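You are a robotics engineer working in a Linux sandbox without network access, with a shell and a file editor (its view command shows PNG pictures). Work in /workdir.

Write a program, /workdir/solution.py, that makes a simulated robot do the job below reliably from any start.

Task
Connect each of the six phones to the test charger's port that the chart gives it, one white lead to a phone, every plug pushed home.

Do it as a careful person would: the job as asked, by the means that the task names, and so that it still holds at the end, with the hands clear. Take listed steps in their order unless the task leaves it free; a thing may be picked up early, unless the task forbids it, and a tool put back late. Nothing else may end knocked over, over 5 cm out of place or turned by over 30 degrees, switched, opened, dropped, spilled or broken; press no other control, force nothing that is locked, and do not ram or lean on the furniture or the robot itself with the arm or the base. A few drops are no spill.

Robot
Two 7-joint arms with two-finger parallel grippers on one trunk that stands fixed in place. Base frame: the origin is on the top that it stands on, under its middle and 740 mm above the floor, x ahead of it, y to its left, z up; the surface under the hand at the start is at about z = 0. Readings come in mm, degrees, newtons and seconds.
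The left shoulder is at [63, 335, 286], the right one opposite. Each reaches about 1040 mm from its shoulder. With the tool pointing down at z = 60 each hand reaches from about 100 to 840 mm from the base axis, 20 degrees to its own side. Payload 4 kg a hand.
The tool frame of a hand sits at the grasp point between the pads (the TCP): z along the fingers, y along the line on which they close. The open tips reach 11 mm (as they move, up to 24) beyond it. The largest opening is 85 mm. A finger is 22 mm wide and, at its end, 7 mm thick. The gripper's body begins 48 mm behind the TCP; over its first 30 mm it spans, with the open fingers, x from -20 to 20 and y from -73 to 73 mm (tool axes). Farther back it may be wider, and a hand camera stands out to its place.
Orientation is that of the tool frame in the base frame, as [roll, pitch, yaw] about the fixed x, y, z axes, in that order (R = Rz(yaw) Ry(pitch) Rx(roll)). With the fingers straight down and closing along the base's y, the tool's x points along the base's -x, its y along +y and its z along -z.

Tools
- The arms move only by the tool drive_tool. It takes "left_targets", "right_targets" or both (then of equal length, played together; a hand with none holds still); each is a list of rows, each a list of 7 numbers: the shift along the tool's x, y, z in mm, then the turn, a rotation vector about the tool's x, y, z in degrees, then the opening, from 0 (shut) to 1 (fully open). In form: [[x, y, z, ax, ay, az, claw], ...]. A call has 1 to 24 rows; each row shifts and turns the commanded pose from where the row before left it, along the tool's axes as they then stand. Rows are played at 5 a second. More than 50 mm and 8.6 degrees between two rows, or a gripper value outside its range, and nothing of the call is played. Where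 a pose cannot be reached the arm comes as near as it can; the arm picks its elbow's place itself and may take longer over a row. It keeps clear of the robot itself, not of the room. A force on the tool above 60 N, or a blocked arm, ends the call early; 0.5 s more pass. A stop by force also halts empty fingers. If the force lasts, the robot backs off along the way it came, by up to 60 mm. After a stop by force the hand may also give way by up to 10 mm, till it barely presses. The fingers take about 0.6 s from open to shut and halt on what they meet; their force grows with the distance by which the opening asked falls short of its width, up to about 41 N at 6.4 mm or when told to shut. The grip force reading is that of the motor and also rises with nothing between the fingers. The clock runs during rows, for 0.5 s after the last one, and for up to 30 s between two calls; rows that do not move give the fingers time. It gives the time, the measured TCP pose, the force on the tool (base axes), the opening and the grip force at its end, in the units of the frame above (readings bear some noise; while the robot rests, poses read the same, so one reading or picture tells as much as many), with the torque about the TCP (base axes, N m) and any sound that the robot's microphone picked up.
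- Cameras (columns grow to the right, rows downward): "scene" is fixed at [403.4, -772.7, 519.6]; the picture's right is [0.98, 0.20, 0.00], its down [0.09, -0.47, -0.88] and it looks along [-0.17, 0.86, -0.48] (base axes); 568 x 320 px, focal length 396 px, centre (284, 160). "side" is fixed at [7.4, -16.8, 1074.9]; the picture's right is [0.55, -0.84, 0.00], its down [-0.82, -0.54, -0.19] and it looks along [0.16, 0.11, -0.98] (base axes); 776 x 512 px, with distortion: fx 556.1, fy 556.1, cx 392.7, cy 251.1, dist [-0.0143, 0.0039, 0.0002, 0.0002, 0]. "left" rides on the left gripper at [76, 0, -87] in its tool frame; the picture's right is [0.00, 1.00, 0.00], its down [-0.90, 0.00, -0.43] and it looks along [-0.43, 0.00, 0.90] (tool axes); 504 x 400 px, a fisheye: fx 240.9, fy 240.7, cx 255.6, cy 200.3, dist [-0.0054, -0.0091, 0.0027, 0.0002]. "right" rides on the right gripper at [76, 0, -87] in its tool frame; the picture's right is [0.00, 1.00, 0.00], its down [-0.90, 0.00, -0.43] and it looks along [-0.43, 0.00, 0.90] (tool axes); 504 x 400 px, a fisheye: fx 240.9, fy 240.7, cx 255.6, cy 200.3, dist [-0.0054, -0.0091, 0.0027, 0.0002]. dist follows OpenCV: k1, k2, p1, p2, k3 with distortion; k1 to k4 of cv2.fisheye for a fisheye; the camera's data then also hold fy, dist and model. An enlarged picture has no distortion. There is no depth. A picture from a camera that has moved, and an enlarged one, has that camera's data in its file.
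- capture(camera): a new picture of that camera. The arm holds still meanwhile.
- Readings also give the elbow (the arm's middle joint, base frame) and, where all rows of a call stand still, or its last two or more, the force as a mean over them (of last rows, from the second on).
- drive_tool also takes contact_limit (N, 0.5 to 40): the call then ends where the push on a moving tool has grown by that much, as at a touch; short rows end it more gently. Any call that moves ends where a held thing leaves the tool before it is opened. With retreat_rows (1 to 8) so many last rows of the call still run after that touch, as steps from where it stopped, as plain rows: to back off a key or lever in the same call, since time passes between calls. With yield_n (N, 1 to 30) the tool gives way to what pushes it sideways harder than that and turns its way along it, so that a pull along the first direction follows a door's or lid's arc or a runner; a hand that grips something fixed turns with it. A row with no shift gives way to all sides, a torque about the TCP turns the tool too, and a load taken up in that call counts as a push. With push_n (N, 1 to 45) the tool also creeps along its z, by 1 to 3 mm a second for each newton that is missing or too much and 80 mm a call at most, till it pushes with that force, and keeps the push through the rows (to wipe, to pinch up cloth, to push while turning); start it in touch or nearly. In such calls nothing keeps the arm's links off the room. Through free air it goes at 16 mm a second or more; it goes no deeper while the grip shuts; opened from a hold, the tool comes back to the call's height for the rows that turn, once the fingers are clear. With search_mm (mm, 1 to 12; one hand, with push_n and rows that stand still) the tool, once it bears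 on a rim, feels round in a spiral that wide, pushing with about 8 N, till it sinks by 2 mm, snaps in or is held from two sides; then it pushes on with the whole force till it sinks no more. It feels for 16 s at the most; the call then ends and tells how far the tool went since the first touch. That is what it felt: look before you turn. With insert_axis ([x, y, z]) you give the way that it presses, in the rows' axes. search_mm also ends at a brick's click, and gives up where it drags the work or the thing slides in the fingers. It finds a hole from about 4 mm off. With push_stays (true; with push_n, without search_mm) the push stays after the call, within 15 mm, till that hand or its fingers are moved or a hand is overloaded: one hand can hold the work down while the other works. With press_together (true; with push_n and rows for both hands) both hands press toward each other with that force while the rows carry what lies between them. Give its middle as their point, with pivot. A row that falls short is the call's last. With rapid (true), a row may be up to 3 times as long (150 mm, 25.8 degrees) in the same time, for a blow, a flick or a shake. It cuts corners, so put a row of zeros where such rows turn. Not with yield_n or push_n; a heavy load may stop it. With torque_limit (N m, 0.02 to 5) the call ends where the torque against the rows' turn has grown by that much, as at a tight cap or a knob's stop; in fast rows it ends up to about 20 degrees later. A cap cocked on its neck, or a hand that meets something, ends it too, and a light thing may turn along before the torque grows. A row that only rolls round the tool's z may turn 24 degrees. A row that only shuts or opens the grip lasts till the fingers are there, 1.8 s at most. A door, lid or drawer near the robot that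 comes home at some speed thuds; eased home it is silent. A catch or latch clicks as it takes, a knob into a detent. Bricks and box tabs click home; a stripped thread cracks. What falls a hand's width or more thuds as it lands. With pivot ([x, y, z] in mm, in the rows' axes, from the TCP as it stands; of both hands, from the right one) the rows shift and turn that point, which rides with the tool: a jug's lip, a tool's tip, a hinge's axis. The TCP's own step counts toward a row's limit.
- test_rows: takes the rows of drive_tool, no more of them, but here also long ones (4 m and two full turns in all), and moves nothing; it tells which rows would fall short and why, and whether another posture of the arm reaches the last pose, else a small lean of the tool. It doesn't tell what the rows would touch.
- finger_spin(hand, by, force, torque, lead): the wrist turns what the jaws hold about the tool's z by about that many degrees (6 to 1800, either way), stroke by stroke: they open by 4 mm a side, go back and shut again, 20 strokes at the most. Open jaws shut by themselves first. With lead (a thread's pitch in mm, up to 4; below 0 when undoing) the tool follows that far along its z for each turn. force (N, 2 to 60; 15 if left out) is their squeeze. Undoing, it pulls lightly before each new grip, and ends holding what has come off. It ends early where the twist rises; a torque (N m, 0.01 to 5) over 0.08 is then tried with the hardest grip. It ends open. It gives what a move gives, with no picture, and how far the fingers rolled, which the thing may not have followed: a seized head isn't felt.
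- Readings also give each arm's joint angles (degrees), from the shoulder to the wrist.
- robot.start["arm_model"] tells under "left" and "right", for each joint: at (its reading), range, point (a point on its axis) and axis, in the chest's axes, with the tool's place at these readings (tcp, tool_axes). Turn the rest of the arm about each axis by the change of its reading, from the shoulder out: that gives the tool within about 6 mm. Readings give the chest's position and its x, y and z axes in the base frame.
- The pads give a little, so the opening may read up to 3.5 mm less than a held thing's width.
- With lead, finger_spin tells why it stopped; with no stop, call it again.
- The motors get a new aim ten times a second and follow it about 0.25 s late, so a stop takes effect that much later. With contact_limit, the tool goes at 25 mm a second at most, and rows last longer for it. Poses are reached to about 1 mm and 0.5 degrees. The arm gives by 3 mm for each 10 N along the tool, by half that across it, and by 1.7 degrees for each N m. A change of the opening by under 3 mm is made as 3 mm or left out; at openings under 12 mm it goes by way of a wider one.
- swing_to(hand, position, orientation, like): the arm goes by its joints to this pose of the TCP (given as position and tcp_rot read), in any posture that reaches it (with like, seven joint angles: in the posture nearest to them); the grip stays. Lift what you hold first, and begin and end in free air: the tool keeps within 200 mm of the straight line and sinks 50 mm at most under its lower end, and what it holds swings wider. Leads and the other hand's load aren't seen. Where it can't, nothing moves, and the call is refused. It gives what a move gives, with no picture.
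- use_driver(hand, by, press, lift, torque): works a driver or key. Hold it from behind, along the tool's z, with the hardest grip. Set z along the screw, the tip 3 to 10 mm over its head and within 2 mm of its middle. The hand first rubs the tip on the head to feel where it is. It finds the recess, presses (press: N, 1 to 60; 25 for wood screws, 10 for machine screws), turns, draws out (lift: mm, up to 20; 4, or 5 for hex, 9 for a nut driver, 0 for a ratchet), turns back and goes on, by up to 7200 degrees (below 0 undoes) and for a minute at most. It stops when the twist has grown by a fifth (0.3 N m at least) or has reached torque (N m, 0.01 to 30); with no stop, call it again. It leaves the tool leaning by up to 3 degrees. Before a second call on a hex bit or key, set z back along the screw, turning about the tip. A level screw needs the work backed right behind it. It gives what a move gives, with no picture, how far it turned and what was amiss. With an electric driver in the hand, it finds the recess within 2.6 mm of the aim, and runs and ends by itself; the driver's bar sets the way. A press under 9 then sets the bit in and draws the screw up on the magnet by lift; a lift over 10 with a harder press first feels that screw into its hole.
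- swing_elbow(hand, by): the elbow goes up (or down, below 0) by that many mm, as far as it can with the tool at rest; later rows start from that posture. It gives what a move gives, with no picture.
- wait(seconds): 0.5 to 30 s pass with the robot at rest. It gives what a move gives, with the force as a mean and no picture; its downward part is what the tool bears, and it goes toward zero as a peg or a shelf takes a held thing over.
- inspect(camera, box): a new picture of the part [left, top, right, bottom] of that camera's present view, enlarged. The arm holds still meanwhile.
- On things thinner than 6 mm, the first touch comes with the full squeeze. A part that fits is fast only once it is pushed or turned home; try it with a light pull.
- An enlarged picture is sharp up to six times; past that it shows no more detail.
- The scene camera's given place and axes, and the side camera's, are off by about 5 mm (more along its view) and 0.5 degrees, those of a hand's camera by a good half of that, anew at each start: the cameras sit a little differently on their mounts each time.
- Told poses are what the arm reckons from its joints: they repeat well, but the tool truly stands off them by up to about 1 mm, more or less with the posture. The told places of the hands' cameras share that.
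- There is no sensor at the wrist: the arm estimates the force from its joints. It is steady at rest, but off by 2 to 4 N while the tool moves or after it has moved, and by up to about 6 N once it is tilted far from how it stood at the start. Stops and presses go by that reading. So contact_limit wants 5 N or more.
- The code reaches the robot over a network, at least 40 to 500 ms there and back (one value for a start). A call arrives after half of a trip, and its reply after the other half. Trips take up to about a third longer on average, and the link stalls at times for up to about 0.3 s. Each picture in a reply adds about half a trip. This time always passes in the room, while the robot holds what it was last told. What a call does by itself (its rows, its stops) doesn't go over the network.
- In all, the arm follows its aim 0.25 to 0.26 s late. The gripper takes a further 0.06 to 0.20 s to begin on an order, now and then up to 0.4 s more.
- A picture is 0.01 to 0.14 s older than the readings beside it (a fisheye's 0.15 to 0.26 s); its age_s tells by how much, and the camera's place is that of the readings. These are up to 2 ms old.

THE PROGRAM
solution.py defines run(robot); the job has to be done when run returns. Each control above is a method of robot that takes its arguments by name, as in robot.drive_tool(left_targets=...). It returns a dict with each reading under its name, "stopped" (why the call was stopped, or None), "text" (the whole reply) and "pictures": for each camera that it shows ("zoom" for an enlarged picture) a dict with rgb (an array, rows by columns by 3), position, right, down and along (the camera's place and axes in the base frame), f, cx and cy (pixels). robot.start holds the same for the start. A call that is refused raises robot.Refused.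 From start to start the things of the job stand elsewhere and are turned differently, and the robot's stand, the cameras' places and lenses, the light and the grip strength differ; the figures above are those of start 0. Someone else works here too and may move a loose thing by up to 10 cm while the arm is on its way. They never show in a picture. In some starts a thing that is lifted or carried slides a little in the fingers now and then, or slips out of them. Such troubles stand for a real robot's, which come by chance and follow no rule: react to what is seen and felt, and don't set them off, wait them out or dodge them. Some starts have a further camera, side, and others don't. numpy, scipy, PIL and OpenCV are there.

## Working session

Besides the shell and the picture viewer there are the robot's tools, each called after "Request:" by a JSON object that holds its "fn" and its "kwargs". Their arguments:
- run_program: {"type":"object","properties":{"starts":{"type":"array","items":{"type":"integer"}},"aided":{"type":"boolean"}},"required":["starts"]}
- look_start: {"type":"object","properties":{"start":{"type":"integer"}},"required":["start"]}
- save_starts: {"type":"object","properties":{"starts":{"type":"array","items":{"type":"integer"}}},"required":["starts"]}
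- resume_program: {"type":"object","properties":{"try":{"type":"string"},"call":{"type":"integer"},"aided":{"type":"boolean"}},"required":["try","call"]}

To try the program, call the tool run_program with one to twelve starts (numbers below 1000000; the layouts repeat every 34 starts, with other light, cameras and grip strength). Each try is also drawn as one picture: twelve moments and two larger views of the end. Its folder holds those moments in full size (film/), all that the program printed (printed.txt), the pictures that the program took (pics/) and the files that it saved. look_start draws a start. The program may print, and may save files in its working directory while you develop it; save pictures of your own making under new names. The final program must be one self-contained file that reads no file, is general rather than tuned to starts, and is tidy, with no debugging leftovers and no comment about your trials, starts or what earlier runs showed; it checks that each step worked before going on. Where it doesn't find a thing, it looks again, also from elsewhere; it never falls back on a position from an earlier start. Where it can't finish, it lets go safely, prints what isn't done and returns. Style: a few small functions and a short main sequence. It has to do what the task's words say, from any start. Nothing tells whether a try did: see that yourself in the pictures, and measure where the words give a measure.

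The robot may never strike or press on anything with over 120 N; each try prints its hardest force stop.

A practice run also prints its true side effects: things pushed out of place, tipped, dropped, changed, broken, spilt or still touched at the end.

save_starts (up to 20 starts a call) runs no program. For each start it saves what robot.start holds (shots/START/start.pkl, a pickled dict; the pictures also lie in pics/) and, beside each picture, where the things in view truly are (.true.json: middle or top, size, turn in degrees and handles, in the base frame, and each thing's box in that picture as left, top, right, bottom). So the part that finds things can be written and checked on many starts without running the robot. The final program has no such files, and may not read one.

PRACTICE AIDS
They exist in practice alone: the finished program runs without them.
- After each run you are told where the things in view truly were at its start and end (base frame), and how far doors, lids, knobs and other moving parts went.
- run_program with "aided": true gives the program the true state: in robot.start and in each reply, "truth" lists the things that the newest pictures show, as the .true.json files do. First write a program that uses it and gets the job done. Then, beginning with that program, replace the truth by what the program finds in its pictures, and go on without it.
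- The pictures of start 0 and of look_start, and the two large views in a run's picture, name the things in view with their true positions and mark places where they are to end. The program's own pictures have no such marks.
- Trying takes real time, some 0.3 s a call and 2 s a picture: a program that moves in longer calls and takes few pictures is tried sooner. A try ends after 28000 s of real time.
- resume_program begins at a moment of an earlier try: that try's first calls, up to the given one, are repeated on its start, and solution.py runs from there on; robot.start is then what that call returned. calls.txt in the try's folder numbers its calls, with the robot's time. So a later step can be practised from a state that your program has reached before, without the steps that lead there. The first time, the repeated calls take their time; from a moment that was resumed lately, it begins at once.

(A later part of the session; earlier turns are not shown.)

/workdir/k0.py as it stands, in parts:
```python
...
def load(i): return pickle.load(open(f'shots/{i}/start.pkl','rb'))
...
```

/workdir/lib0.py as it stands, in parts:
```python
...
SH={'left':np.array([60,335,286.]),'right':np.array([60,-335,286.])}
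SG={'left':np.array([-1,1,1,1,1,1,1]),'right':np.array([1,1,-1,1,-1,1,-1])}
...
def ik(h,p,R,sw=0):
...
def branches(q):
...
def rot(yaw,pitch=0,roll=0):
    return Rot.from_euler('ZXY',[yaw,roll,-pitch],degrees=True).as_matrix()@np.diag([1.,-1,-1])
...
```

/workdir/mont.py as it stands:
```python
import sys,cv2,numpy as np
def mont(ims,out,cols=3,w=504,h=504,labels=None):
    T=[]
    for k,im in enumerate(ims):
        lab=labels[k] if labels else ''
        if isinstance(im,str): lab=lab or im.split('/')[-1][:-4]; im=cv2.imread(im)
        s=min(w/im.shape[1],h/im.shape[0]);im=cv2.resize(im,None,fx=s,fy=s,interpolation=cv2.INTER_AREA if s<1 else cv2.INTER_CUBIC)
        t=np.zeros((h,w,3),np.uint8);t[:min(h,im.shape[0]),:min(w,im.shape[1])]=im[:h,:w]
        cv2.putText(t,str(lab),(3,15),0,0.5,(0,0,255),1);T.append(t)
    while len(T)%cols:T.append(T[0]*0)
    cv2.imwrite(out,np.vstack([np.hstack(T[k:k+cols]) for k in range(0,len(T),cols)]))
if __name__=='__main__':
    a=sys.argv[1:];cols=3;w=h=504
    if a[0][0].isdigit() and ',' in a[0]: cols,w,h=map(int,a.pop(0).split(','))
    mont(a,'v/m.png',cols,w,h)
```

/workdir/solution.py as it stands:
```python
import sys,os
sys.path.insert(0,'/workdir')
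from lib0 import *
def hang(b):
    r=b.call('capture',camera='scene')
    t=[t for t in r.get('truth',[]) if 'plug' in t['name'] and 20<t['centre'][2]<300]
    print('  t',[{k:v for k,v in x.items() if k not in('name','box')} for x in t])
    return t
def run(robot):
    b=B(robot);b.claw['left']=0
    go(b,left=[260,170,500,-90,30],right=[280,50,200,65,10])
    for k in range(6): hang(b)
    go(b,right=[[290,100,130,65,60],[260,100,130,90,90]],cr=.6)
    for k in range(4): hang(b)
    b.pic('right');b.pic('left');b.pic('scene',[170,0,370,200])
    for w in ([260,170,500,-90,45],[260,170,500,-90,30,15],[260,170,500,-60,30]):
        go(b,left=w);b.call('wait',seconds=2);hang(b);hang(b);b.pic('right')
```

View /workdir/v/m.png

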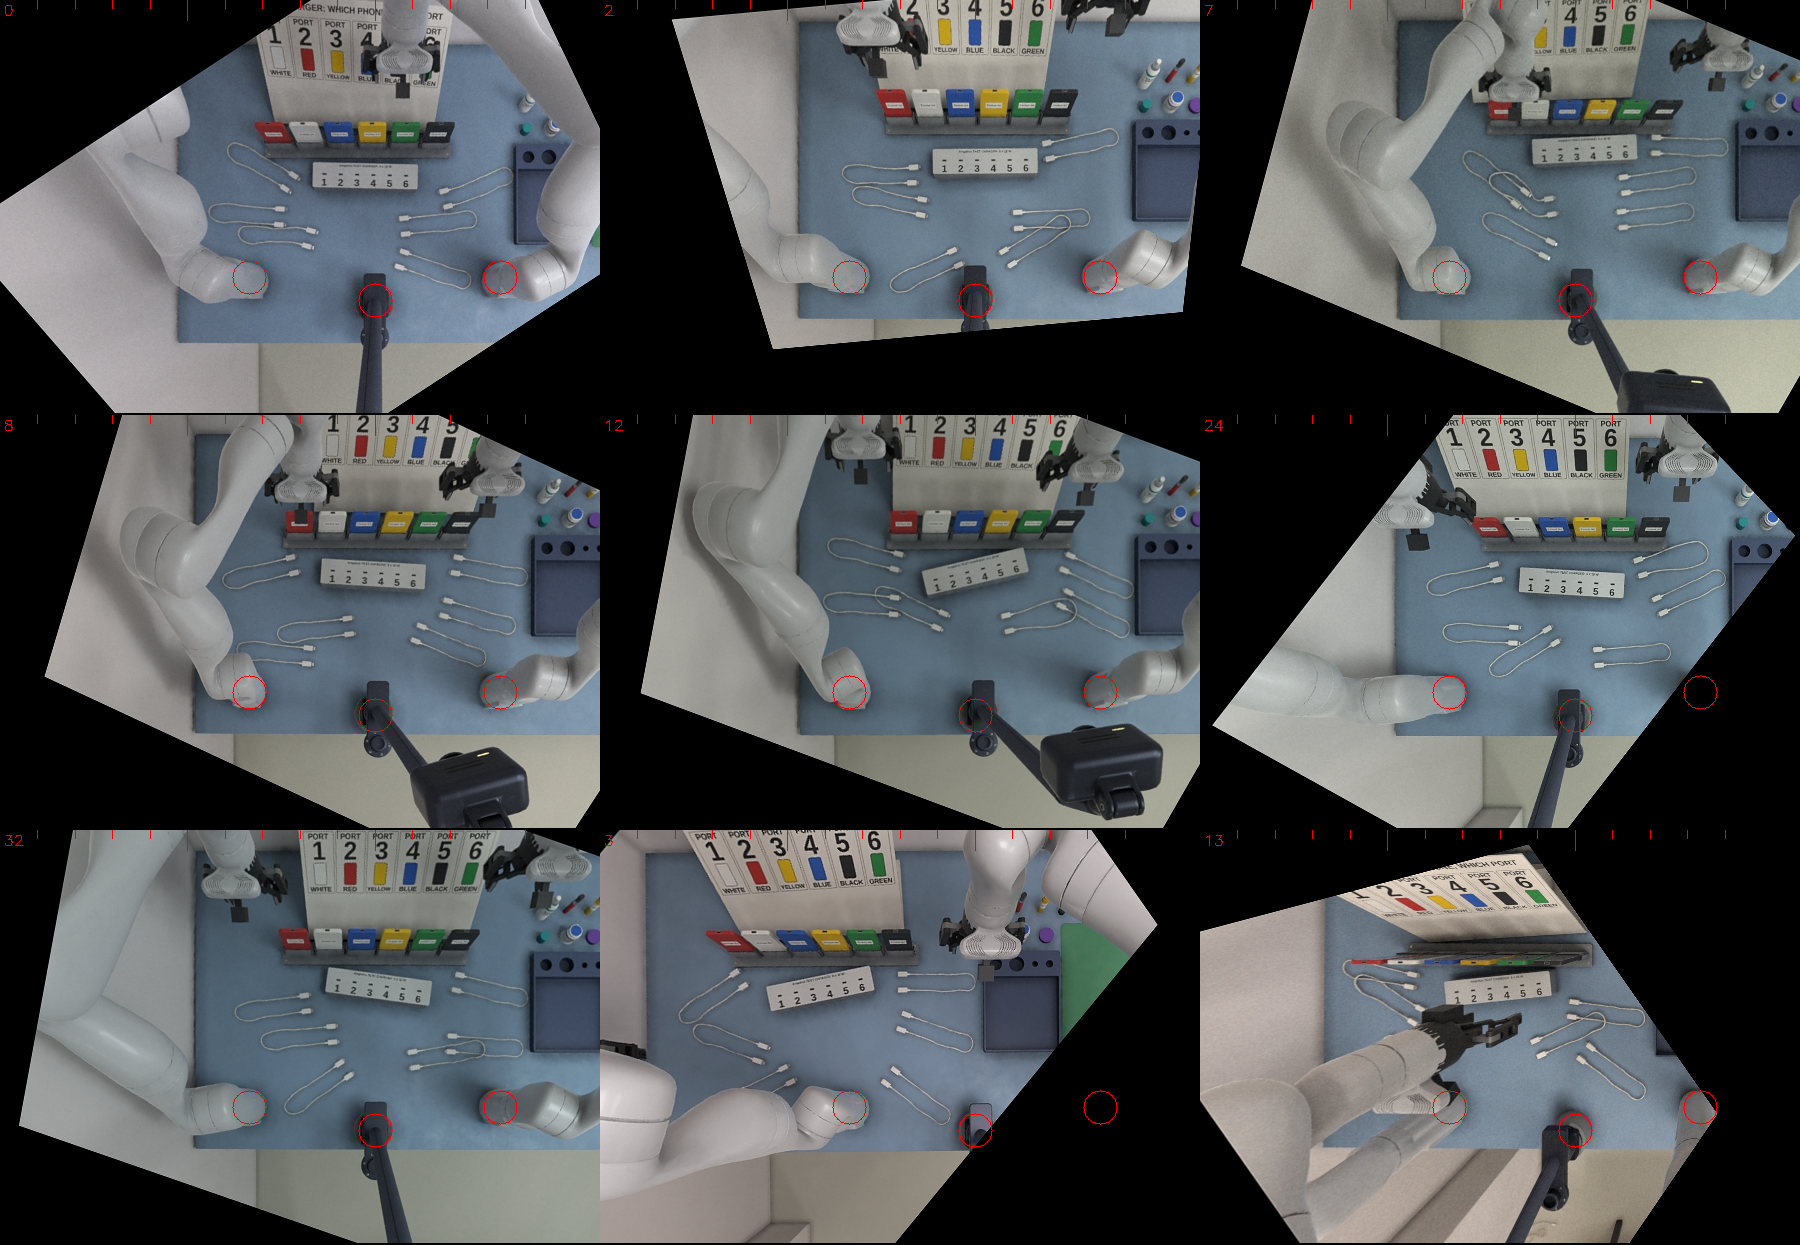

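```bash
cd /workdir && cat > emu.py <<'E'
from lib0 import *
def fk(h,q):
    u=np.radians(np.array(q,float)*SG[h]);R=np.eye(3);p=SH[h].copy();ax=[];pt=[]
    for i,(a,l) in enumerate(zip('zyzyzyz',(0,U,0,F,0,W,0))):
        ax.append(R[:,'xyz'.index(a)]*SG[h][i]);pt.append(p.copy())
        R=R@Rot.from_euler(a,u[i]).as_matrix();p=p+l*R[:,2]
    J=np.array([np.r_[np.cross(a,p-o)/1000,a] for a,o in zip(ax,pt)]).T
    return p,R@np.diag([-1,-1,1]),J,pt[2]
def follow(h,q,w0,ways,wt=np.ones(7),k=0,home=None):
    q=np.array(q,float);cur=np.array([*w0,0][:6],float)
    for w in ways:
        w=np.array([*w,0][:6],float);n=int(max(1,np.linalg.norm(w[:3]-cur[:3])/20,np.linalg.norm(w[3:]-cur[3:])/4))
        for i in range(n):
            t=cur+(w-cur)*(i+1)/n;Rt=rot(*t[3:])
            for it in range(3):
                p,R,J,el=fk(h,q);e=np.r_[(t[:3]-p)/1000,Rot.from_matrix(Rt@R.T).as_rotvec()]
                Ji=(J*wt).T@np.linalg.inv((J*wt)@J.T+1e-6*np.eye(6))
                d=np.degrees(Ji@e)
                if k and it==0: d+=k*(np.eye(7)-Ji@J)@home(q)
                q+=d
        cur=w
    return q
D=[('left',[32.2,23.4,62.9,84.3,-20.8,84.8,-149.4],[483.5,399.7,330.2,180,0],[[330,330,450,-90,10]],[56,-12,53,87,-1,100,87]),
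('left',[56,-12,53,87,-1,100,87],[330,330,450,-90,10],[[250,100,450,-90,30]],[58,-18,23,101,-17,78,56]),
('left',[58,-19,25,107,-18,74,60],[250,112,420,-90,30],[[220,120,430,90,0]],[8,-7,-36,89,-4,97,-135]),
('left',[8,-7,-36,89,-4,97,-135],[220,120,430,90,0],[[200,130,120,90,0]],[22,15,-39,137,18,32,-165]),
('left',[58,-19,25,107,-18,74,60],[250,112,420,-90,30],[[260,170,500,-90,30]],[58,-21,32,91,-16,92,61]),
('left',[58,-19,25,107,-18,74,60],[250,112,420,-90,30],[[300,0,420,0,0],[417,-75,300,0,0],[417,-75,195,0,0]],[46,37,-5,76,3,68,-50]),
('left',[56,-24,27,96,-14,85,61],[263.8,161.2,492,-90,31,6],[[260,170,500,-60,30]],[41,-26,11,96,-10,83,30]),
('left',[31,15,22,110,-7,56,-6],[417,245,205,0,0],[[417,245,430,0,0],[140,60,430,0,0]],[57,-4,-15,88,-1,96,-72]),
('right',[25.9,26.3,-14,79.8,6.4,74.6,139.9],[456.7,-53.5,271.7,180,0],[[226,-63,120,-84,0]],[73,18,19,127,-10,36,-131]),
('right',[73,18,19,127,-10,36,-131],[226,-63,120,-84,0],[[226,-63,24,-84,0]],[66,33,10,132,-20,16,-122]),
('right',[65,33,10,132,-20,16,-122],[226,-63,24,-84,0],[[230,0,420,-84,0]],[79,8,20,78,-3,95,-143]),
('right',[74,-8,34,126,-72,40,101],[250,75,398,90,60],[[260,-150,350,90,20]],[46,-15,20,114,-14,72,66]),
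('right',[46,-15,20,114,-14,72,66],[260,-150,350,90,20],[[280,50,200,65,10]],[60,18,1,108,-2,45,8]),
]
if __name__=='__main__':
    for h,q,w0,ws,q1 in D:
        e=follow(h,q,w0,ws);print(h[0],np.round(e).astype(int),q1,fk(h,e)[3].round(),fk(h,q1)[3].round())
E
python3 emu.py
```

```text
l [51 -9 50 86 -3 99 88] [56, -12, 53, 87, -1, 100, 87] [ 20. 385. 702.] [ 11. 408. 698.]
l [ 60 -17  24 100 -18  78  55] [58, -18, 23, 101, -17, 78, 56] [ -1. 441. 689.] [ -9. 445. 686.]
l [  10   -8  -35   90   -5   97 -136] [8, -7, -36, 89, -4, 97, -135] [  4. 345. 703.] [  9. 342. 704.]
l [  21   15  -41  137   18   33 -167] [22, 15, -39, 137, 18, 32, -165] [160. 297. 693.] [161. 294. 693.]
l [ 57 -19  31  91 -17  92  61] [58, -21, 32, 91, -16, 92, 61] [-15. 452. 683.] [-20. 463. 679.]
l [ 47  37  -4  75   3  68 -51] [46, 37, -5, 76, 3, 68, -50] [234. 152. 623.] [236. 153. 622.]
l [ 41 -25  11  96 -10  82  28] [41, -26, 11, 96, -10, 83, 30] [-75. 453. 667.] [-79. 456. 664.]
l [ 63  -4 -10  88  -1  96 -73] [57, -4, -15, 88, -1, 96, -72] [ 48. 359. 706.] [ 44. 360. 706.]
r [  90   23   41  126  -24   39 -117] [73, 18, 19, 127, -10, 36, -131] [  59. -170.  673.] [  98. -211.  686.]
r [  66   34   10  131  -19   17 -123] [66, 33, 10, 132, -20, 16, -122] [ 156. -120.  635.] [ 153. -126.  639.]
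r [  82    9   23   77   -4   95 -143] [79, 8, 20, 78, -3, 95, -143] [  69. -269.  702.] [  71. -277.  703.]
r [ 58 -15  26 113 -11  70  61] [46, -15, 20, 114, -14, 72, 66] [   2. -429.  692.] [ -16. -413.  693.]
r [ 61  18   1 107  -2  45   7] [60, 18, 1, 108, -2, 45, 8] [ 125. -220.  686.] [ 125. -222.  686.]
```

```bash
cd /workdir && cat > t1.py <<'E'
from emu import *
def margin(q): return min((LIM-np.abs(q))[[1,3,5]])
for x,y,z,psi in ((260,150,150,90),(260,200,150,90),(280,150,150,90),(280,100,150,100),(260,200,200,90),(240,200,120,90),(260,250,150,80)):
    print('B',x,y,z,psi)
    for sw in (-60,-30,0,30,60):
        r=ik('right',[x-14*np.cos(np.radians(psi)),y-14,z-14],rot(psi,90),sw);print('   R',sw,r[0].round(),r[1].round())
    for p,ro in((30,0),(30,20),(15,20)):
      for sw in (-20,0,20):
        r=ik('left',[x,y-44,z+349],rot(psi-180,p,ro),sw);print('   L',p,ro,sw,r[0].round(),r[1].round())
    if y==200 and z==150:break
E
python3 t1.py
```

```text
B 260 150 150 90
   R -60 [  -1.   91.  -48.  135. -128.   57. -123.] [ 481. -345.  280.]
   R -30 [  16.   77.  -26.  135. -123.   82. -142.] [ 454. -219.  380.]
   R 0 [  39.   72.    0.  135. -126.  107. -158.] [372. -83. 416.]
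   R 30 [  61.   77.   26.  135. -138.  129.  179.] [256.  25. 380.]
   R 60 [  79.   91.   48.  135. -169.  143.  140.] [139.  78. 280.]
   L 30 0 -20 [153.  16. 150.  90. -39. 100.  79.] [-44. 282. 690.]
   L 30 0 0 [-160.   13.  180.   90.  -28.   91.   66.] [-27. 367. 697.]
   L 30 0 20 [-112.   16. -150.   90.  -15.   85.   51.] [ 16. 443. 690.]
   L 30 20 -20 [-176.   26.  168.   99.  -29.   79.   78.] [-122.  347.  666.]
   L 30 20 0 [-146.   24.  180.   99.  -15.   73.   61.] [-82. 433. 670.]
   L 30 20 20 [-115.   26. -168.   99.    1.   70.   43.] [-17. 500. 666.]
   L 15 20 -20 [-162.   19.  159.   90.   -6.   83.   53.] [-72. 378. 684.]
   L 15 20 0 [-123.   17.  180.   90.    8.   83.   37.] [ -7. 438. 689.]
   L 15 20 20 [ -85.   19. -159.   90.   21.   87.   21.] [ 73. 473. 684.]
B 260 200 150 90
   R -60 [   7.   89.  -50.  130. -133.   59. -126.] [ 478. -285.  295.]
   R -30 [  24.   75.  -27.  130. -130.   82. -147.] [ 431. -169.  396.]
   R 0 [  47.   70.    0.  130. -135.  104. -167.] [331. -48. 433.]
   R 30 [  69.   75.   27.  130. -150.  122.  168.] [205.  45. 396.]
   R 60 [  86.   89.   50.  130. -176.  132.  132.] [ 86.  85. 295.]
   L 30 0 -20 [143.  17. 154.  91. -39. 107.  91.] [-40. 260. 688.]
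   L 30 0 0 [-173.   14. -180.   91.  -30.   98.   77.] [-44. 348. 694.]
   L 30 0 20 [-129.   17. -154.   91.  -19.   91.   63.] [-19. 432. 688.]
   L 30 20 -20 [165.  28. 170. 100. -37.  90.  96.] [-131.  282.  658.]
   L 30 20 0 [-167.   27.  180.  100.  -25.   81.   81.] [-126.  377.  661.]
   L 30 20 20 [-139.   28. -170.  100.  -12.   76.   64.] [-90. 464. 658.]
   L 15 20 -20 [-166.   24.  167.   93.  -10.   86.   64.] [-103.  375.  672.]
   L 15 20 0 [-135.   22.  180.   93.    3.   85.   48.] [-51. 447. 676.]
   L 15 20 20 [-103.   24. -167.   93.   16.   87.   32.] [ 22. 499. 672.]
```

```bash
cd /workdir
python3 - <<'E'
import pickle
s=pickle.load(open('shots/0/start.pkl','rb'))
print([k for k in s]);import json
print(json.dumps(s['arm_model']['right']))
print(json.dumps(s['arm_model']['left'])[:300])
print({k:v for k,v in s['pictures']['left'].items() if k!='rgb'})
E
```

```text
['stopped', 'text', 'clock', 'left_position', 'left_tcp_rot', 'left_contact_force', 'left_ft_torque', 'left_opening', 'left_grasp_force', 'left_joint angles', 'left_elbow', 'right_position', 'right_tcp_rot', 'right_contact_force', 'right_ft_torque', 'right_opening', 'right_grasp_force', 'right_joint angles', 'right_elbow', 'chest position', 'chest axes', 'pictures', 'arm_model']
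{"at": [25.87, 26.31, -13.99, 79.82, 6.39, 74.6, 139.86], "range": [[-175.0, 175.0], [-126.0, 126.0], [-175.0, 175.0], [2.0, 145.0], [-175.0, 175.0], [-117.0, 117.0], [-175.0, 175.0]], "point": [[60.0, -330.0, -128.3], [62.3, -334.8, 0.0], [149.0, -299.9, 188.6], [229.0, -254.2, 377.9], [378.6, -119.7, 323.4], [456.6, -53.7, 295.3], [456.6, -53.5, 127.9]], "axis": [[0.0, 0.0, 1.0], [-0.4363, 0.8998, 0.0], [-0.3988, -0.1934, -0.8964], [-0.6184, 0.7786, 0.1071], [-0.737, -0.6218, 0.2649], [-0.6449, 0.7643, -0.0002], [-0.0007, -0.0003, 1.0]], "slides": [false, false, false, false, false, false, false], "tcp": [456.7, -53.5, -14.2], "tool_axes": [[-1.0, -0.0003, -0.0007], [-0.0003, 1.0, 0.0003], [0.0007, 0.0003, -1.0]]}
{"at": [32.23, 23.4, 62.93, 84.31, -20.8, 84.81, -149.44], "range": [[-175.0, 175.0], [-126.0, 126.0], [-175.0, 175.0], [2.0, 145.0], [-175.0, 175.0], [-117.0, 117.0], [-175.0, 175.0]], "point": [[60.0, 330.0, -128.3], [62.9, 334.5, 0.0], [136.9, 295.4, 193.1], [210.5, 245.6, 383.9], [392.0, 346.0, 
{'position': array([406.6, 398.4, 416.7]), 'right': array([-1.3e-03,  1.0e+00,  5.0e-04]), 'down': array([9.018e-01, 9.000e-04, 4.322e-01]), 'along': array([ 4.322e-01,  9.000e-04, -9.018e-01]), 'f': 240.9, 'cx': 255.6, 'cy': 200.3, 'fy': 240.7, 'dist': array([-0.0054, -0.0091,  0.0027,  0.0002]), 'model': 'fisheye', 'age_s': 0.205}
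```

```bash
mkdir -p /workdir/src && cd /workdir && cat > src/10_head.py <<'E'
"""Connects each phone to the charger port that the chart gives it.

A lead lies flat, but its plugs go in upright.  So the right hand takes a plug
across its front and passes it to the left hand, which takes it from behind and
plugs it in.  The lead's other plug is caught while it hangs from the left hand.

Lengths are in mm and angles in degrees.  A pose is (x, y, z, yaw, pitch): yaw is
the bearing of the hand's camera side, and pitch tilts the fingers from straight
down toward that side.
"""
import itertools

import cv2
import numpy as np
from scipy.optimize import linear_sum_assignment
from scipy.spatial.transform import Rotation

LEFT, RIGHT = "left", "right"
UP = np.array([0.0, 0.0, 1.0])

E
cat > src/20_motion.py <<'E'

# ---------------------------------------------------------------- arms

def bearing(yaw):
    return np.array([np.cos(np.radians(yaw)), np.sin(np.radians(yaw)), 0.0])


def azimuth(vector):
    return np.degrees(np.arctan2(vector[1], vector[0]))


def axes(pose):
    """The tool's x, y and z axes at a pose, as columns."""
    ahead, sin, cos = bearing(pose[3]), np.sin(np.radians(pose[4])), np.cos(np.radians(pose[4]))
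    return np.column_stack([ahead * cos + UP * sin, bearing(pose[3] - 90), ahead * sin - UP * cos])


def steps(pose, waypoints, step=40):
    """Poses from pose through the waypoints, near enough together for one row each."""
    path = []
    for goal in np.array(waypoints, float).reshape(-1, 5):
        change = goal - pose
        count = int(np.ceil(max(np.linalg.norm(change[:3]) / step, np.linalg.norm(change[3:]) / 7.5, 1e-3)))
        path += [pose + change * (i + 1) / count for i in range(count)]
        pose = goal
    return path


class Arm:
    """One arm's kinematics, for rehearsing a path before it is driven."""

    # Balls (x, y, z, radius) in the tool frame that enclose the hand and its camera.
    HAND = np.array([[0, 0, -150, 48], [0, 0, -105, 48], [-35, 0, -100, 28], [50, 0, -98, 28], [78, 0, -98, 28],
                     [0, 45, -65, 26], [0, -45, -65, 26], [0, 22, -25, 18], [0, -22, -25, 18]], float)

    def __init__(self, model, chest):
        self.rest = np.array(model["at"])
        self.low, self.high = np.array(model["range"]).T
        self.points, self.hinges = np.array(model["point"]) + chest, np.array(model["axis"])
        self.tcp, self.tool = np.array(model["tcp"]) + chest, np.array(model["tool_axes"]).T

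    def chain(self, joints):
        """The joints' points and axes and the tool's place and axes."""
        turn, shift, points, hinges = np.eye(3), np.zeros(3), [], []
        for point, hinge, angle in zip(self.points, self.hinges, np.radians(joints - self.rest)):
            points.append(turn @ point + shift)
            hinges.append(turn @ hinge)
            turn = turn @ cv2.Rodrigues(hinge * angle)[0]
            shift = points[-1] - turn @ point
        return np.array(points), np.array(hinges), turn @ self.tcp + shift, turn @ self.tool

    def follow(self, joints, path):
        """The postures along a path, moving the joints least, up to where the arm falls short."""
        postures = []
        for pose in path:
            free = np.ones(7)
            for _ in range(8):
                points, hinges, tcp, tool = self.chain(joints)
                error = np.r_[(pose[:3] - tcp) / 1000, cv2.Rodrigues(axes(pose) @ tool.T)[0].ravel()]
                if np.linalg.norm(error) < 0.002:
                    break
                jacobian = np.hstack([np.cross(hinges, tcp - points) / 1000, hinges]).T * free
                change = jacobian.T @ np.linalg.solve(jacobian @ jacobian.T + 1e-5 * np.eye(6), error)
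                wanted = joints + np.degrees(change)
                joints = np.clip(wanted, self.low + 3, self.high - 3)
                free[joints != wanted] = 0
            else:
                break
            postures.append(joints)
        return postures

    def balls(self, joints):
        """Balls (x, y, z, radius) that enclose the moving part of the arm."""
        points, _, tcp, tool = self.chain(joints)
        corners = [points[1], points[3], points[5], tcp - 150 * tool[:, 2]]
        links = [a + (b - a) * t for a, b in zip(corners, corners[1:]) for t in (0.25, 0.5, 0.75, 1)]
        return np.vstack([np.c_[links, np.full(len(links), 54)], np.c_[tcp + self.HAND[:, :3] @ tool.T, self.HAND[:, 3]]])


def gap(balls, others):
    return (np.linalg.norm(balls[:, None, :3] - others[:, :3], axis=2) - balls[:, 3:] - others[:, 3]).min()

E
cat > dance.py <<'E'
import pickle,time
exec(open('src/10_head.py').read()+open('src/20_motion.py').read())
np.set_printoptions(precision=0,suppress=True,linewidth=200)
s=pickle.load(open('shots/0/start.pkl','rb'))
A={h:Arm(s['arm_model'][h],np.array(s['chest position'])) for h in (LEFT,RIGHT)}
import lib0
def settle(h,q,pose,sw=0):
    r,_=lib0.ik(h,pose[:3],axes(pose),sw)
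    return min(lib0.branches(r),key=lambda x:np.abs(x-q).sum())
class Sim:
    def __init__(s,q,p): s.q={h:np.array(q[h],float) for h in q};s.p={h:np.array(p[h],float) for h in p}
    def top(s,h,sw=0): s.q[h]=settle(h,s.q[h],s.p[h],sw)
    def go(s,tag,left=None,right=None,show=True):
        P={h:steps(s.p[h],w if w is not None else [s.p[h]]) for h,w in((LEFT,left),(RIGHT,right))}
        n=max(map(len,P.values()))
        Q={}
        for h in P:
            P[h]=P[h]+P[h][-1:]*(n-len(P[h]));Q[h]=A[h].follow(s.q[h],P[h])
            if len(Q[h])<n: print(tag,h,'FALLS SHORT at',P[h][len(Q[h])],Q[h][-1] if Q[h] else s.q[h]);return False
        g=min(gap(A[LEFT].balls(a),A[RIGHT].balls(b)) for a,b in zip(Q[LEFT],Q[RIGHT]))
        wall=max((lambda b:(b[:,1]+b[:,3]).max())(A[LEFT].balls(a)) for a in Q[LEFT])
        dist=max(np.linalg.norm(a[:3]-b[:3]) for a,b in zip(P[LEFT],P[RIGHT]))
        mg={h:np.minimum(np.array(Q[h])-A[h].low,A[h].high-np.array(Q[h])).min(0) for h in Q}
        jump={h:np.abs(np.diff([s.q[h]]+Q[h],axis=0)).max() for h in Q}
        for h in P: s.q[h]=Q[h][-1];s.p[h]=P[h][-1]
        if show: print(f"{tag:8s} n={n:2d} gap {g:4.0f} wall {wall:3.0f} tcpd {dist:3.0f} L",s.q[LEFT],f"m{mg[LEFT].min():.0f}(q{mg[LEFT].argmin()+1}) j{jump[LEFT]:.0f} R",s.q[RIGHT],f"m{mg[RIGHT].min():.0f}(q{mg[RIGHT].argmin()+1}) j{jump[RIGHT]:.0f}",A[RIGHT].chain(s.q[RIGHT])[0][3])
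        return True
def give(P,yaw,be,a=0,t=0,al=0,tl=0):
    R=axes([0,0,0,yaw,be]);Av=-R[:,0];T=-R[:,2];P=np.array(P,float)
    return [*(P+(al-23)*Av+tl*T),yaw-180,90-be],[*(P+(14+a)*Av+(18+t)*T),yaw,be]
if __name__=='__main__':
  for yp in (-105,0,130,330,490):
    print('port',yp)
    l,r=give([260,50,400],80,55)
    S=Sim({LEFT:[58,-19,25,107,-18,74,60],RIGHT:[74,-8,34,126,-72,40,101]},{LEFT:l,RIGHT:r});S.top(LEFT,-15);S.top(RIGHT)
    S.go('h1')
    S.go('hang',left=[[260,150,500,-95,30]],right=[give([260,50,400],80,55,20,40)[1],[270,20,300,60,30],[280,90,170,62,40]])
    S.go('pre',right=[[280,190,136,68,70],[260,150,136,85,90]])
    S.go('catch',right=[[260,180,136,85,90]])
    S.go('up',right=[[290,170,170,66,70],[290,100,200,62,30]],left=[[330,240,430,-130,15]])
    S.go('over',right=[[280,yp-170,230,90,30]],left=[[330,yp,400,-180,0]])
    S.go('down',right=[[270,yp-170,190,90,30]],left=[[330,yp,85,-180,0]])
    l,r=give([300,yp-80,270],90,50)
    S.go('out',left=[[330,yp,300,-180,0],give([300,yp-80,270],90,50,al=-50,tl=25)[0]])
    S.go('h2',left=l,right=r)
E
time python3 dance.py
```

```text
port -105
h1       n= 1 gap   13 wall 378 tcpd  41 L [-31.72 -11.02 -41.44 102.92 -42.33  87.04  93.76] m30(q6) j1 R [ 36.26 -14.52   0.94 126.4  -61.06  40.95  83.53] m19(q4) j1 [ -21.91 -396.64  693.22]
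hang     n=11 gap   65 wall 375 tcpd 336 L [-35.6  -14.25 -27.57  88.66 -37.7  108.09  93.38] m9(q6) j8 R [ 99.79  22.31  47.93 135.64  54.69 -21.62 -57.5 ] m9(q4) j46 [  39.38 -166.97  673.31]
pre right FALLS SHORT at [265.   160.   136.    80.75  85.  ] [  87.37   73.04   41.44  142.      9.93 -114.    -34.46]
catch right FALLS SHORT at [275.   112.5  161.5   67.75  52.5 ] [102.13  28.86  54.43 140.34  44.09 -37.73 -46.06]
up       n=11 gap  135 wall 397 tcpd 324 L [-28.97   2.69 -35.59  83.72 -11.19 102.21 121.7 ] m10(q6) j5 R [ 58.68  15.54  -3.5  119.78   3.28  14.72  -2.74] m3(q4) j43 [ 122.91 -236.76  691.33]
over     n=10 gap   82 wall 404 tcpd 267 L [ 37.08  35.72 -51.21  49.94  27.97 104.04 104.96] m13(q6) j8 R [-41.16   1.41 -16.72 130.25 -29.7   65.02 131.14] m8(q4) j22 [  62.61 -339.82  706.54]
down     n= 8 gap   68 wall 356 tcpd 234 L [ 33.4   49.59 -43.6   89.27  38.71  57.1   91.38] m20(q6) j8 R [-41.22   5.89 -16.72 136.14 -31.24  55.81 136.23] m9(q4) j5 [  87.33 -361.49  704.58]
out      n=20 gap   69 wall 383 tcpd 211 L [ 12.4   17.49 -48.73  99.53 -14.19  35.43  43.37] m28(q6) j7 R [-41.22   5.89 -16.72 136.14 -31.24  55.81 136.23] m9(q4) j0 [  87.33 -361.49  704.58]
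h2       n= 3 gap   13 wall 381 tcpd 134 L [ 17.07  22.72 -46.27 104.3  -11.36  25.63  42.78] m41(q4) j5 R [-42.28   8.47 -18.34 129.86 -44.32  73.11 139.16] m11(q4) j7 [ 100.49 -374.57  702.32]
port 0
h1       n= 1 gap   13 wall 378 tcpd  41 L [-31.72 -11.02 -41.44 102.92 -42.33  87.04  93.76] m30(q6) j1 R [ 36.26 -14.52   0.94 126.4  -61.06  40.95  83.53] m19(q4) j1 [ -21.91 -396.64  693.22]
hang     n=11 gap   65 wall 375 tcpd 336 L [-35.6  -14.25 -27.57  88.66 -37.7  108.09  93.38] m9(q6) j8 R [ 99.79  22.31  47.93 135.64  54.69 -21.62 -57.5 ] m9(q4) j46 [  39.38 -166.97  673.31]
pre right FALLS SHORT at [265.   160.   136.    80.75  85.  ] [  87.37   73.04   41.44  142.      9.93 -114.    -34.46]
catch right FALLS SHORT at [275.   112.5  161.5   67.75  52.5 ] [102.13  28.86  54.43 140.34  44.09 -37.73 -46.06]
up       n=11 gap  135 wall 397 tcpd 324 L [-28.97   2.69 -35.59  83.72 -11.19 102.21 121.7 ] m10(q6) j5 R [ 58.68  15.54  -3.5  119.78   3.28  14.72  -2.74] m3(q4) j43 [ 122.91 -236.76  691.33]
over     n= 7 gap  108 wall 404 tcpd 268 L [ 16.87  23.19 -54.93  69.84  18.9   95.99 112.54] m17(q6) j7 R [-34.81  -1.42 -34.53 132.71 -38.49  55.4  114.63] m11(q4) j23 [  44.65 -327.26  706.4 ]
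down     n= 8 gap   68 wall 379 tcpd 234 L [ 22.99  40.7  -41.79 107.01  36.71  46.63  95.77] m28(q6) j7 R [-33.45   4.09 -35.96 138.9  -41.34  44.49 119.37] m6(q4) j6 [  78.21 -349.94  705.82]
out      n=20 gap   69 wall 400 tcpd 211 L [-10.91   5.05 -51.09 110.7  -37.95  45.46  73.06] m34(q4) j7 R [-33.45   4.09 -35.96 138.9  -41.34  44.49 119.37] m6(q4) j0 [  78.21 -349.94  705.82]
h2       n= 3 gap   13 wall 400 tcpd 134 L [ -5.51  12.57 -52.04 116.41 -35.88  31.89  73.52] m29(q4) j7 R [-36.59   6.6  -36.58 133.26 -57.38  58.77 129.29] m8(q4) j6 [  91.78 -361.87  704.27]
port 130
h1       n= 1 gap   13 wall 378 tcpd  41 L [-31.72 -11.02 -41.44 102.92 -42.33  87.04  93.76] m30(q6) j1 R [ 36.26 -14.52   0.94 126.4  -61.06  40.95  83.53] m19(q4) j1 [ -21.91 -396.64  693.22]
hang     n=11 gap   65 wall 375 tcpd 336 L [-35.6  -14.25 -27.57  88.66 -37.7  108.09  93.38] m9(q6) j8 R [ 99.79  22.31  47.93 135.64  54.69 -21.62 -57.5 ] m9(q4) j46 [  39.38 -166.97  673.31]
pre right FALLS SHORT at [265.   160.   136.    80.75  85.  ] [  87.37   73.04   41.44  142.      9.93 -114.    -34.46]
catch right FALLS SHORT at [275.   112.5  161.5   67.75  52.5 ] [102.13  28.86  54.43 140.34  44.09 -37.73 -46.06]
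up       n=11 gap  135 wall 397 tcpd 324 L [-28.97   2.69 -35.59  83.72 -11.19 102.21 121.7 ] m10(q6) j5 R [ 58.68  15.54  -3.5  119.78   3.28  14.72  -2.74] m3(q4) j43 [ 122.91 -236.76  691.33]
over     n= 7 gap  108 wall 401 tcpd 288 L [ -9.91   6.49 -52.16  85.13   5.1   90.85 138.05] m16(q6) j3 R [-17.97   7.04 -53.03 127.11 -33.46  35.8   81.22] m18(q4) j23 [ 101.73 -351.83  704.07]
down     n= 8 gap   68 wall 402 tcpd 234 L [  8.84  30.74 -37.1  123.84  32.34  35.19 110.77] m21(q4) j7 R [-13.71  13.43 -53.33 132.77 -33.13  23.89  81.63] m12(q4) j6 [ 148.13 -359.66  696.3 ]
out      n=20 gap   69 wall 413 tcpd 211 L [-30.43  -6.32 -37.61 118.36 -47.46  69.02 101.64] m24(q4) j6 R [-13.71  13.43 -53.33 132.77 -33.13  23.89  81.63] m12(q4) j0 [ 148.13 -359.66  696.3 ]
h2       n= 3 gap   12 wall 389 tcpd 134 L [-27.76   0.1  -42.24 125.33 -49.44  54.89 105.29] m20(q4) j7 R [-31.44  23.32 -73.43 128.53 -53.8   21.39 102.79] m14(q4) j9 [ 192.04 -422.38  674.67]
port 330
h1       n= 1 gap   13 wall 378 tcpd  41 L [-31.72 -11.02 -41.44 102.92 -42.33  87.04  93.76] m30(q6) j1 R [ 36.26 -14.52   0.94 126.4  -61.06  40.95  83.53] m19(q4) j1 [ -21.91 -396.64  693.22]
hang     n=11 gap   65 wall 375 tcpd 336 L [-35.6  -14.25 -27.57  88.66 -37.7  108.09  93.38] m9(q6) j8 R [ 99.79  22.31  47.93 135.64  54.69 -21.62 -57.5 ] m9(q4) j46 [  39.38 -166.97  673.31]
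pre right FALLS SHORT at [265.   160.   136.    80.75  85.  ] [  87.37   73.04   41.44  142.      9.93 -114.    -34.46]
catch right FALLS SHORT at [275.   112.5  161.5   67.75  52.5 ] [102.13  28.86  54.43 140.34  44.09 -37.73 -46.06]
up       n=11 gap  135 wall 397 tcpd 324 L [-28.97   2.69 -35.59  83.72 -11.19 102.21 121.7 ] m10(q6) j5 R [ 58.68  15.54  -3.5  119.78   3.28  14.72  -2.74] m3(q4) j43 [ 122.91 -236.76  691.33]
over     n= 7 gap   93 wall 434 tcpd 262 L [ 45.57  -9.24  37.81  96.06   5.65  91.31 172.  ] m3(q7) j55 R [ 33.45  23.61 -31.5  104.51  -5.08  28.72  33.98] m28(q4) j11 [ 201.44 -244.03  672.72]
down     n= 8 gap   69 wall 479 tcpd 234 L [-30.52  25.21 -38.81 135.22  33.61  28.84 144.26] m3(q7) j126 R [ 35.79  26.57 -30.18 109.1   -3.93  21.04  33.18] m36(q4) j4 [ 213.87 -226.62  663.6 ]
out      n=20 gap   70 wall 531 tcpd 211 L [-141.45   -2.06 -104.63  113.3   -32.81   92.88  133.54] m3(q7) j25 R [ 35.79  26.57 -30.18 109.1   -3.93  21.04  33.18] m36(q4) j0 [ 213.87 -226.62  663.6 ]
h2       n= 3 gap   13 wall 524 tcpd 134 L [-146.29  -10.14 -104.83  121.37  -37.37   88.58  145.88] m24(q4) j6 R [ 17.52  32.49 -51.84 106.81 -11.01   8.08  45.95] m37(q4) j7 [ 273.76 -270.61  643.43]
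port 490
h1       n= 1 gap   13 wall 378 tcpd  41 L [-31.72 -11.02 -41.44 102.92 -42.33  87.04  93.76] m30(q6) j1 R [ 36.26 -14.52   0.94 126.4  -61.06  40.95  83.53] m19(q4) j1 [ -21.91 -396.64  693.22]
hang     n=11 gap   65 wall 375 tcpd 336 L [-35.6  -14.25 -27.57  88.66 -37.7  108.09  93.38] m9(q6) j8 R [ 99.79  22.31  47.93 135.64  54.69 -21.62 -57.5 ] m9(q4) j46 [  39.38 -166.97  673.31]
pre right FALLS SHORT at [265.   160.   136.    80.75  85.  ] [  87.37   73.04   41.44  142.      9.93 -114.    -34.46]
catch right FALLS SHORT at [275.   112.5  161.5   67.75  52.5 ] [102.13  28.86  54.43 140.34  44.09 -37.73 -46.06]
up       n=11 gap  135 wall 397 tcpd 324 L [-28.97   2.69 -35.59  83.72 -11.19 102.21 121.7 ] m10(q6) j5 R [ 58.68  15.54  -3.5  119.78   3.28  14.72  -2.74] m3(q4) j43 [ 122.91 -236.76  691.33]
over left FALLS SHORT at [ 330.    418.57  408.57 -165.71    4.29] [-39.96   0.11 -27.3   87.37  -0.94  98.88 171.13]
down     n=11 gap  -19 wall 575 tcpd 241 L [-62.94  30.61 -43.04 127.6   37.44  34.88 172.  ] m3(q7) j12 R [ 55.26  40.93 -20.63  80.03   4.51  32.73  19.05] m31(q4) j8 [ 220.77 -108.15  605.2 ]
out      n=20 gap   69 wall 691 tcpd 211 L [-97.29  25.76 -65.16  96.88 -10.67  93.33 121.33] m3(q7) j13 R [ 55.26  40.93 -20.63  80.03   4.51  32.73  19.05] m65(q4) j0 [ 220.77 -108.15  605.2 ]
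h2       n= 3 gap   13 wall 683 tcpd 134 L [-95.21  28.52 -63.47 105.05  -8.69  83.17 122.51] m29(q6) j5 R [ 45.34  42.47 -32.85  79.09   0.19  17.01  28.32] m65(q4) j5 [ 262.33 -134.19  598.55]
real	0m1.447s
user	0m1.338s
sys	0m0.140s
```

```bash
cd /workdir && cat runs/008_start0/printed.txt | cut -c1-260; cat runs/007_start0/printed.txt | grep swing | cut -c1-260
```

```text
left swing [330 250 330] err [ 0.1 -0.3  0. ] 0.22 like [ 17.  -3.   0. 106.   0.  78.  73.] q [17.9, -3.7, 1.7, 105.8, -0.1, 77.7, 73.8] None t 12.0 9.2
left to [330.1 249.7 330. ] err [0.  0.1 0.1] 0.0 F [-0.9, -0.1, 0.7] open 38.8 0.1 q [17.9, -3.7, 1.7, 105.8, -0.1, 77.7, 73.8] None t 13.3 1.4 []
right to [250 -60 250] err [ 0.1  0.  -0.1] 0.32 F [1.9, 1.7, 0.1] open 85.0 0.1 q [35.3, 7.9, -22.0, 109.9, 3.5, 62.6, 121.3] None t 15.1 1.4 []
right swing [225.54 -63.08 120.  ] err [0.16 0.48 0.2 ] 0.3 like [  59.   19.    0.  126.    0.   36. -143.] q [59.5, 18.2, 2.1, 126.2, -1.4, 35.7, -140.1] None t 29.0 11.3
right to [225.54 -63.08  24.3 ] err [ 0.36 -0.52 -0.4 ] 0.3 F [-1.1, -0.1, 1.9] open 30.1 0.1 q [59.4, 33.4, 1.9, 131.4, -3.2, 15.2, -138.9] None t 30.2 1.2 []
right to [225.9 -63.6  23.9] err [-0.2 -0.2  0.8] 0.1 F [-0.3, 1.1, 2.0] open 12.9 40.6 q [59.4, 33.3, 1.8, 131.5, -3.2, 15.3, -138.9] None t 31.3 1.8 []
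right to [225.54 -23.08 150.  ] err [-0.44 -0.02 -0.8 ] 0.24 F [0.7, 1.3, 0.8] open 12.9 40.5 q [63.6, 18.1, 2.4, 118.1, -0.8, 43.9, -144.9] None t 32.9 4.2 []
left swing [330 330 400] err [0.1 0.6 0. ] 0.37 like [ 1. -6.  0. 95.  0. 91. 89.] q [3.0, -6.3, 3.2, 95.3, 0.1, 90.8, 90.1] None t 34.5 5.0
right swing [250.   126.14 193.79] err [-0.1  -0.04 -0.59] 0.21 like [ 42.  39.   0. 143.  48. -71.   1.] q [40.9, 38.8, 0.1, 143.4, 48.5, -71.4, 1.6] None t 45.4 36.7
left swing [250.   185.23 296.79] err [-0.2  -0.23 -0.09] 0.11 like [ 13. -14.   0. 124. -21.  67.  85.] q [12.7, -14.0, 1.1, 123.8, -21.0, 67.5, 86.0] None t 47.5 3.9
left to [250.   157.87 221.61] err [ 0.2   0.13 -0.31] 0.22 F [-0.7, -0.8, 2.0] open 38.8 0.2 q [15.7, -6.4, -3.0, 133.9, -25.7, 48.9, 87.8] None t 48.8 2.5 []
left to [250.2 158.  221.3] err [0.  0.2 0.2] 0.19 F [-0.2, -0.7, 1.7] open 13.3 40.4 q [15.7, -6.6, -3.0, 134.0, -25.7, 48.9, 87.9] None t 50.2 5.6 []
right to [250.1 125.9 194. ] err [0. 0. 0.] 0.0 F [-2.6, 3.4, -0.9] open 25.9 0.0 q [40.9, 38.6, 0.1, 143.4, 48.5, -71.3, 1.5] None t 51.1 4.7 []
right to [250.    75.15 169.78] err [ 1.8  17.75  7.92] 0.41 F [-2.2, 3.5, 1.5] open 25.5 0.1 q [-11.5, 87.0, -82.5, 145.1, -17.6, -44.0, 101.3] None t 56.4 23.3 []
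```

```bash
cd /workdir
ls runs/005_start12/pics/*.png | xargs -n1 basename | tr '\n' ' '; sed -n 1,30p runs/005_start12/solution.py; python3 mont.py 4,450,357 $(ls runs/005_start12/pics/*.png | grep -v 000_ | head -6) $(ls runs/005_start3/pics/*.png | grep -v 000_ | head -6)
```

```text
000_left.png 000_right.png 000_scene.png 000_side.png 002_left.png 003_zoom.png 004_zoom.png 005_zoom.png 006_right.png 008_zoom.png 009_zoom.png 010_zoom.png 012_left.png 013_right.png import sys,os
sys.path.insert(0,'/workdir')
from lib0 import *
def both(b,pl,Rl,pr,Rr,claw):
    rl=b.rows('left',pl,Rl,claw);rr=b.rows('right',pr,Rr,claw);n=max(len(rl),len(rr))
    z=[0,0,0,0,0,0,claw]
    b.call('drive_tool',left_targets=[[float(v) for v in r] for r in rl+[z]*(n-len(rl))],right_targets=[[float(v) for v in r] for r in rr+[z]*(n-len(rr))])
def run(robot):
    import builtins;pr=builtins.print;builtins.print=lambda *a,**k:None
    b=B(robot);t=time.time()
    D=frame([0,0,-1],[-1,0,0])
    both(b,[350,330,320],D,[350,-30,320],D,0)
    for h in('left','right'):
        b.pic(h)
        b.pic(h,[56,20,256,220]);b.pic(h,[256,20,456,220]);b.pic(h,[156,60,356,260])
    both(b,[230,260,320],D,[230,-130,320],D,0)
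    for h in('left','right'):
        b.pic(h)
    pr(t,time.time())
```

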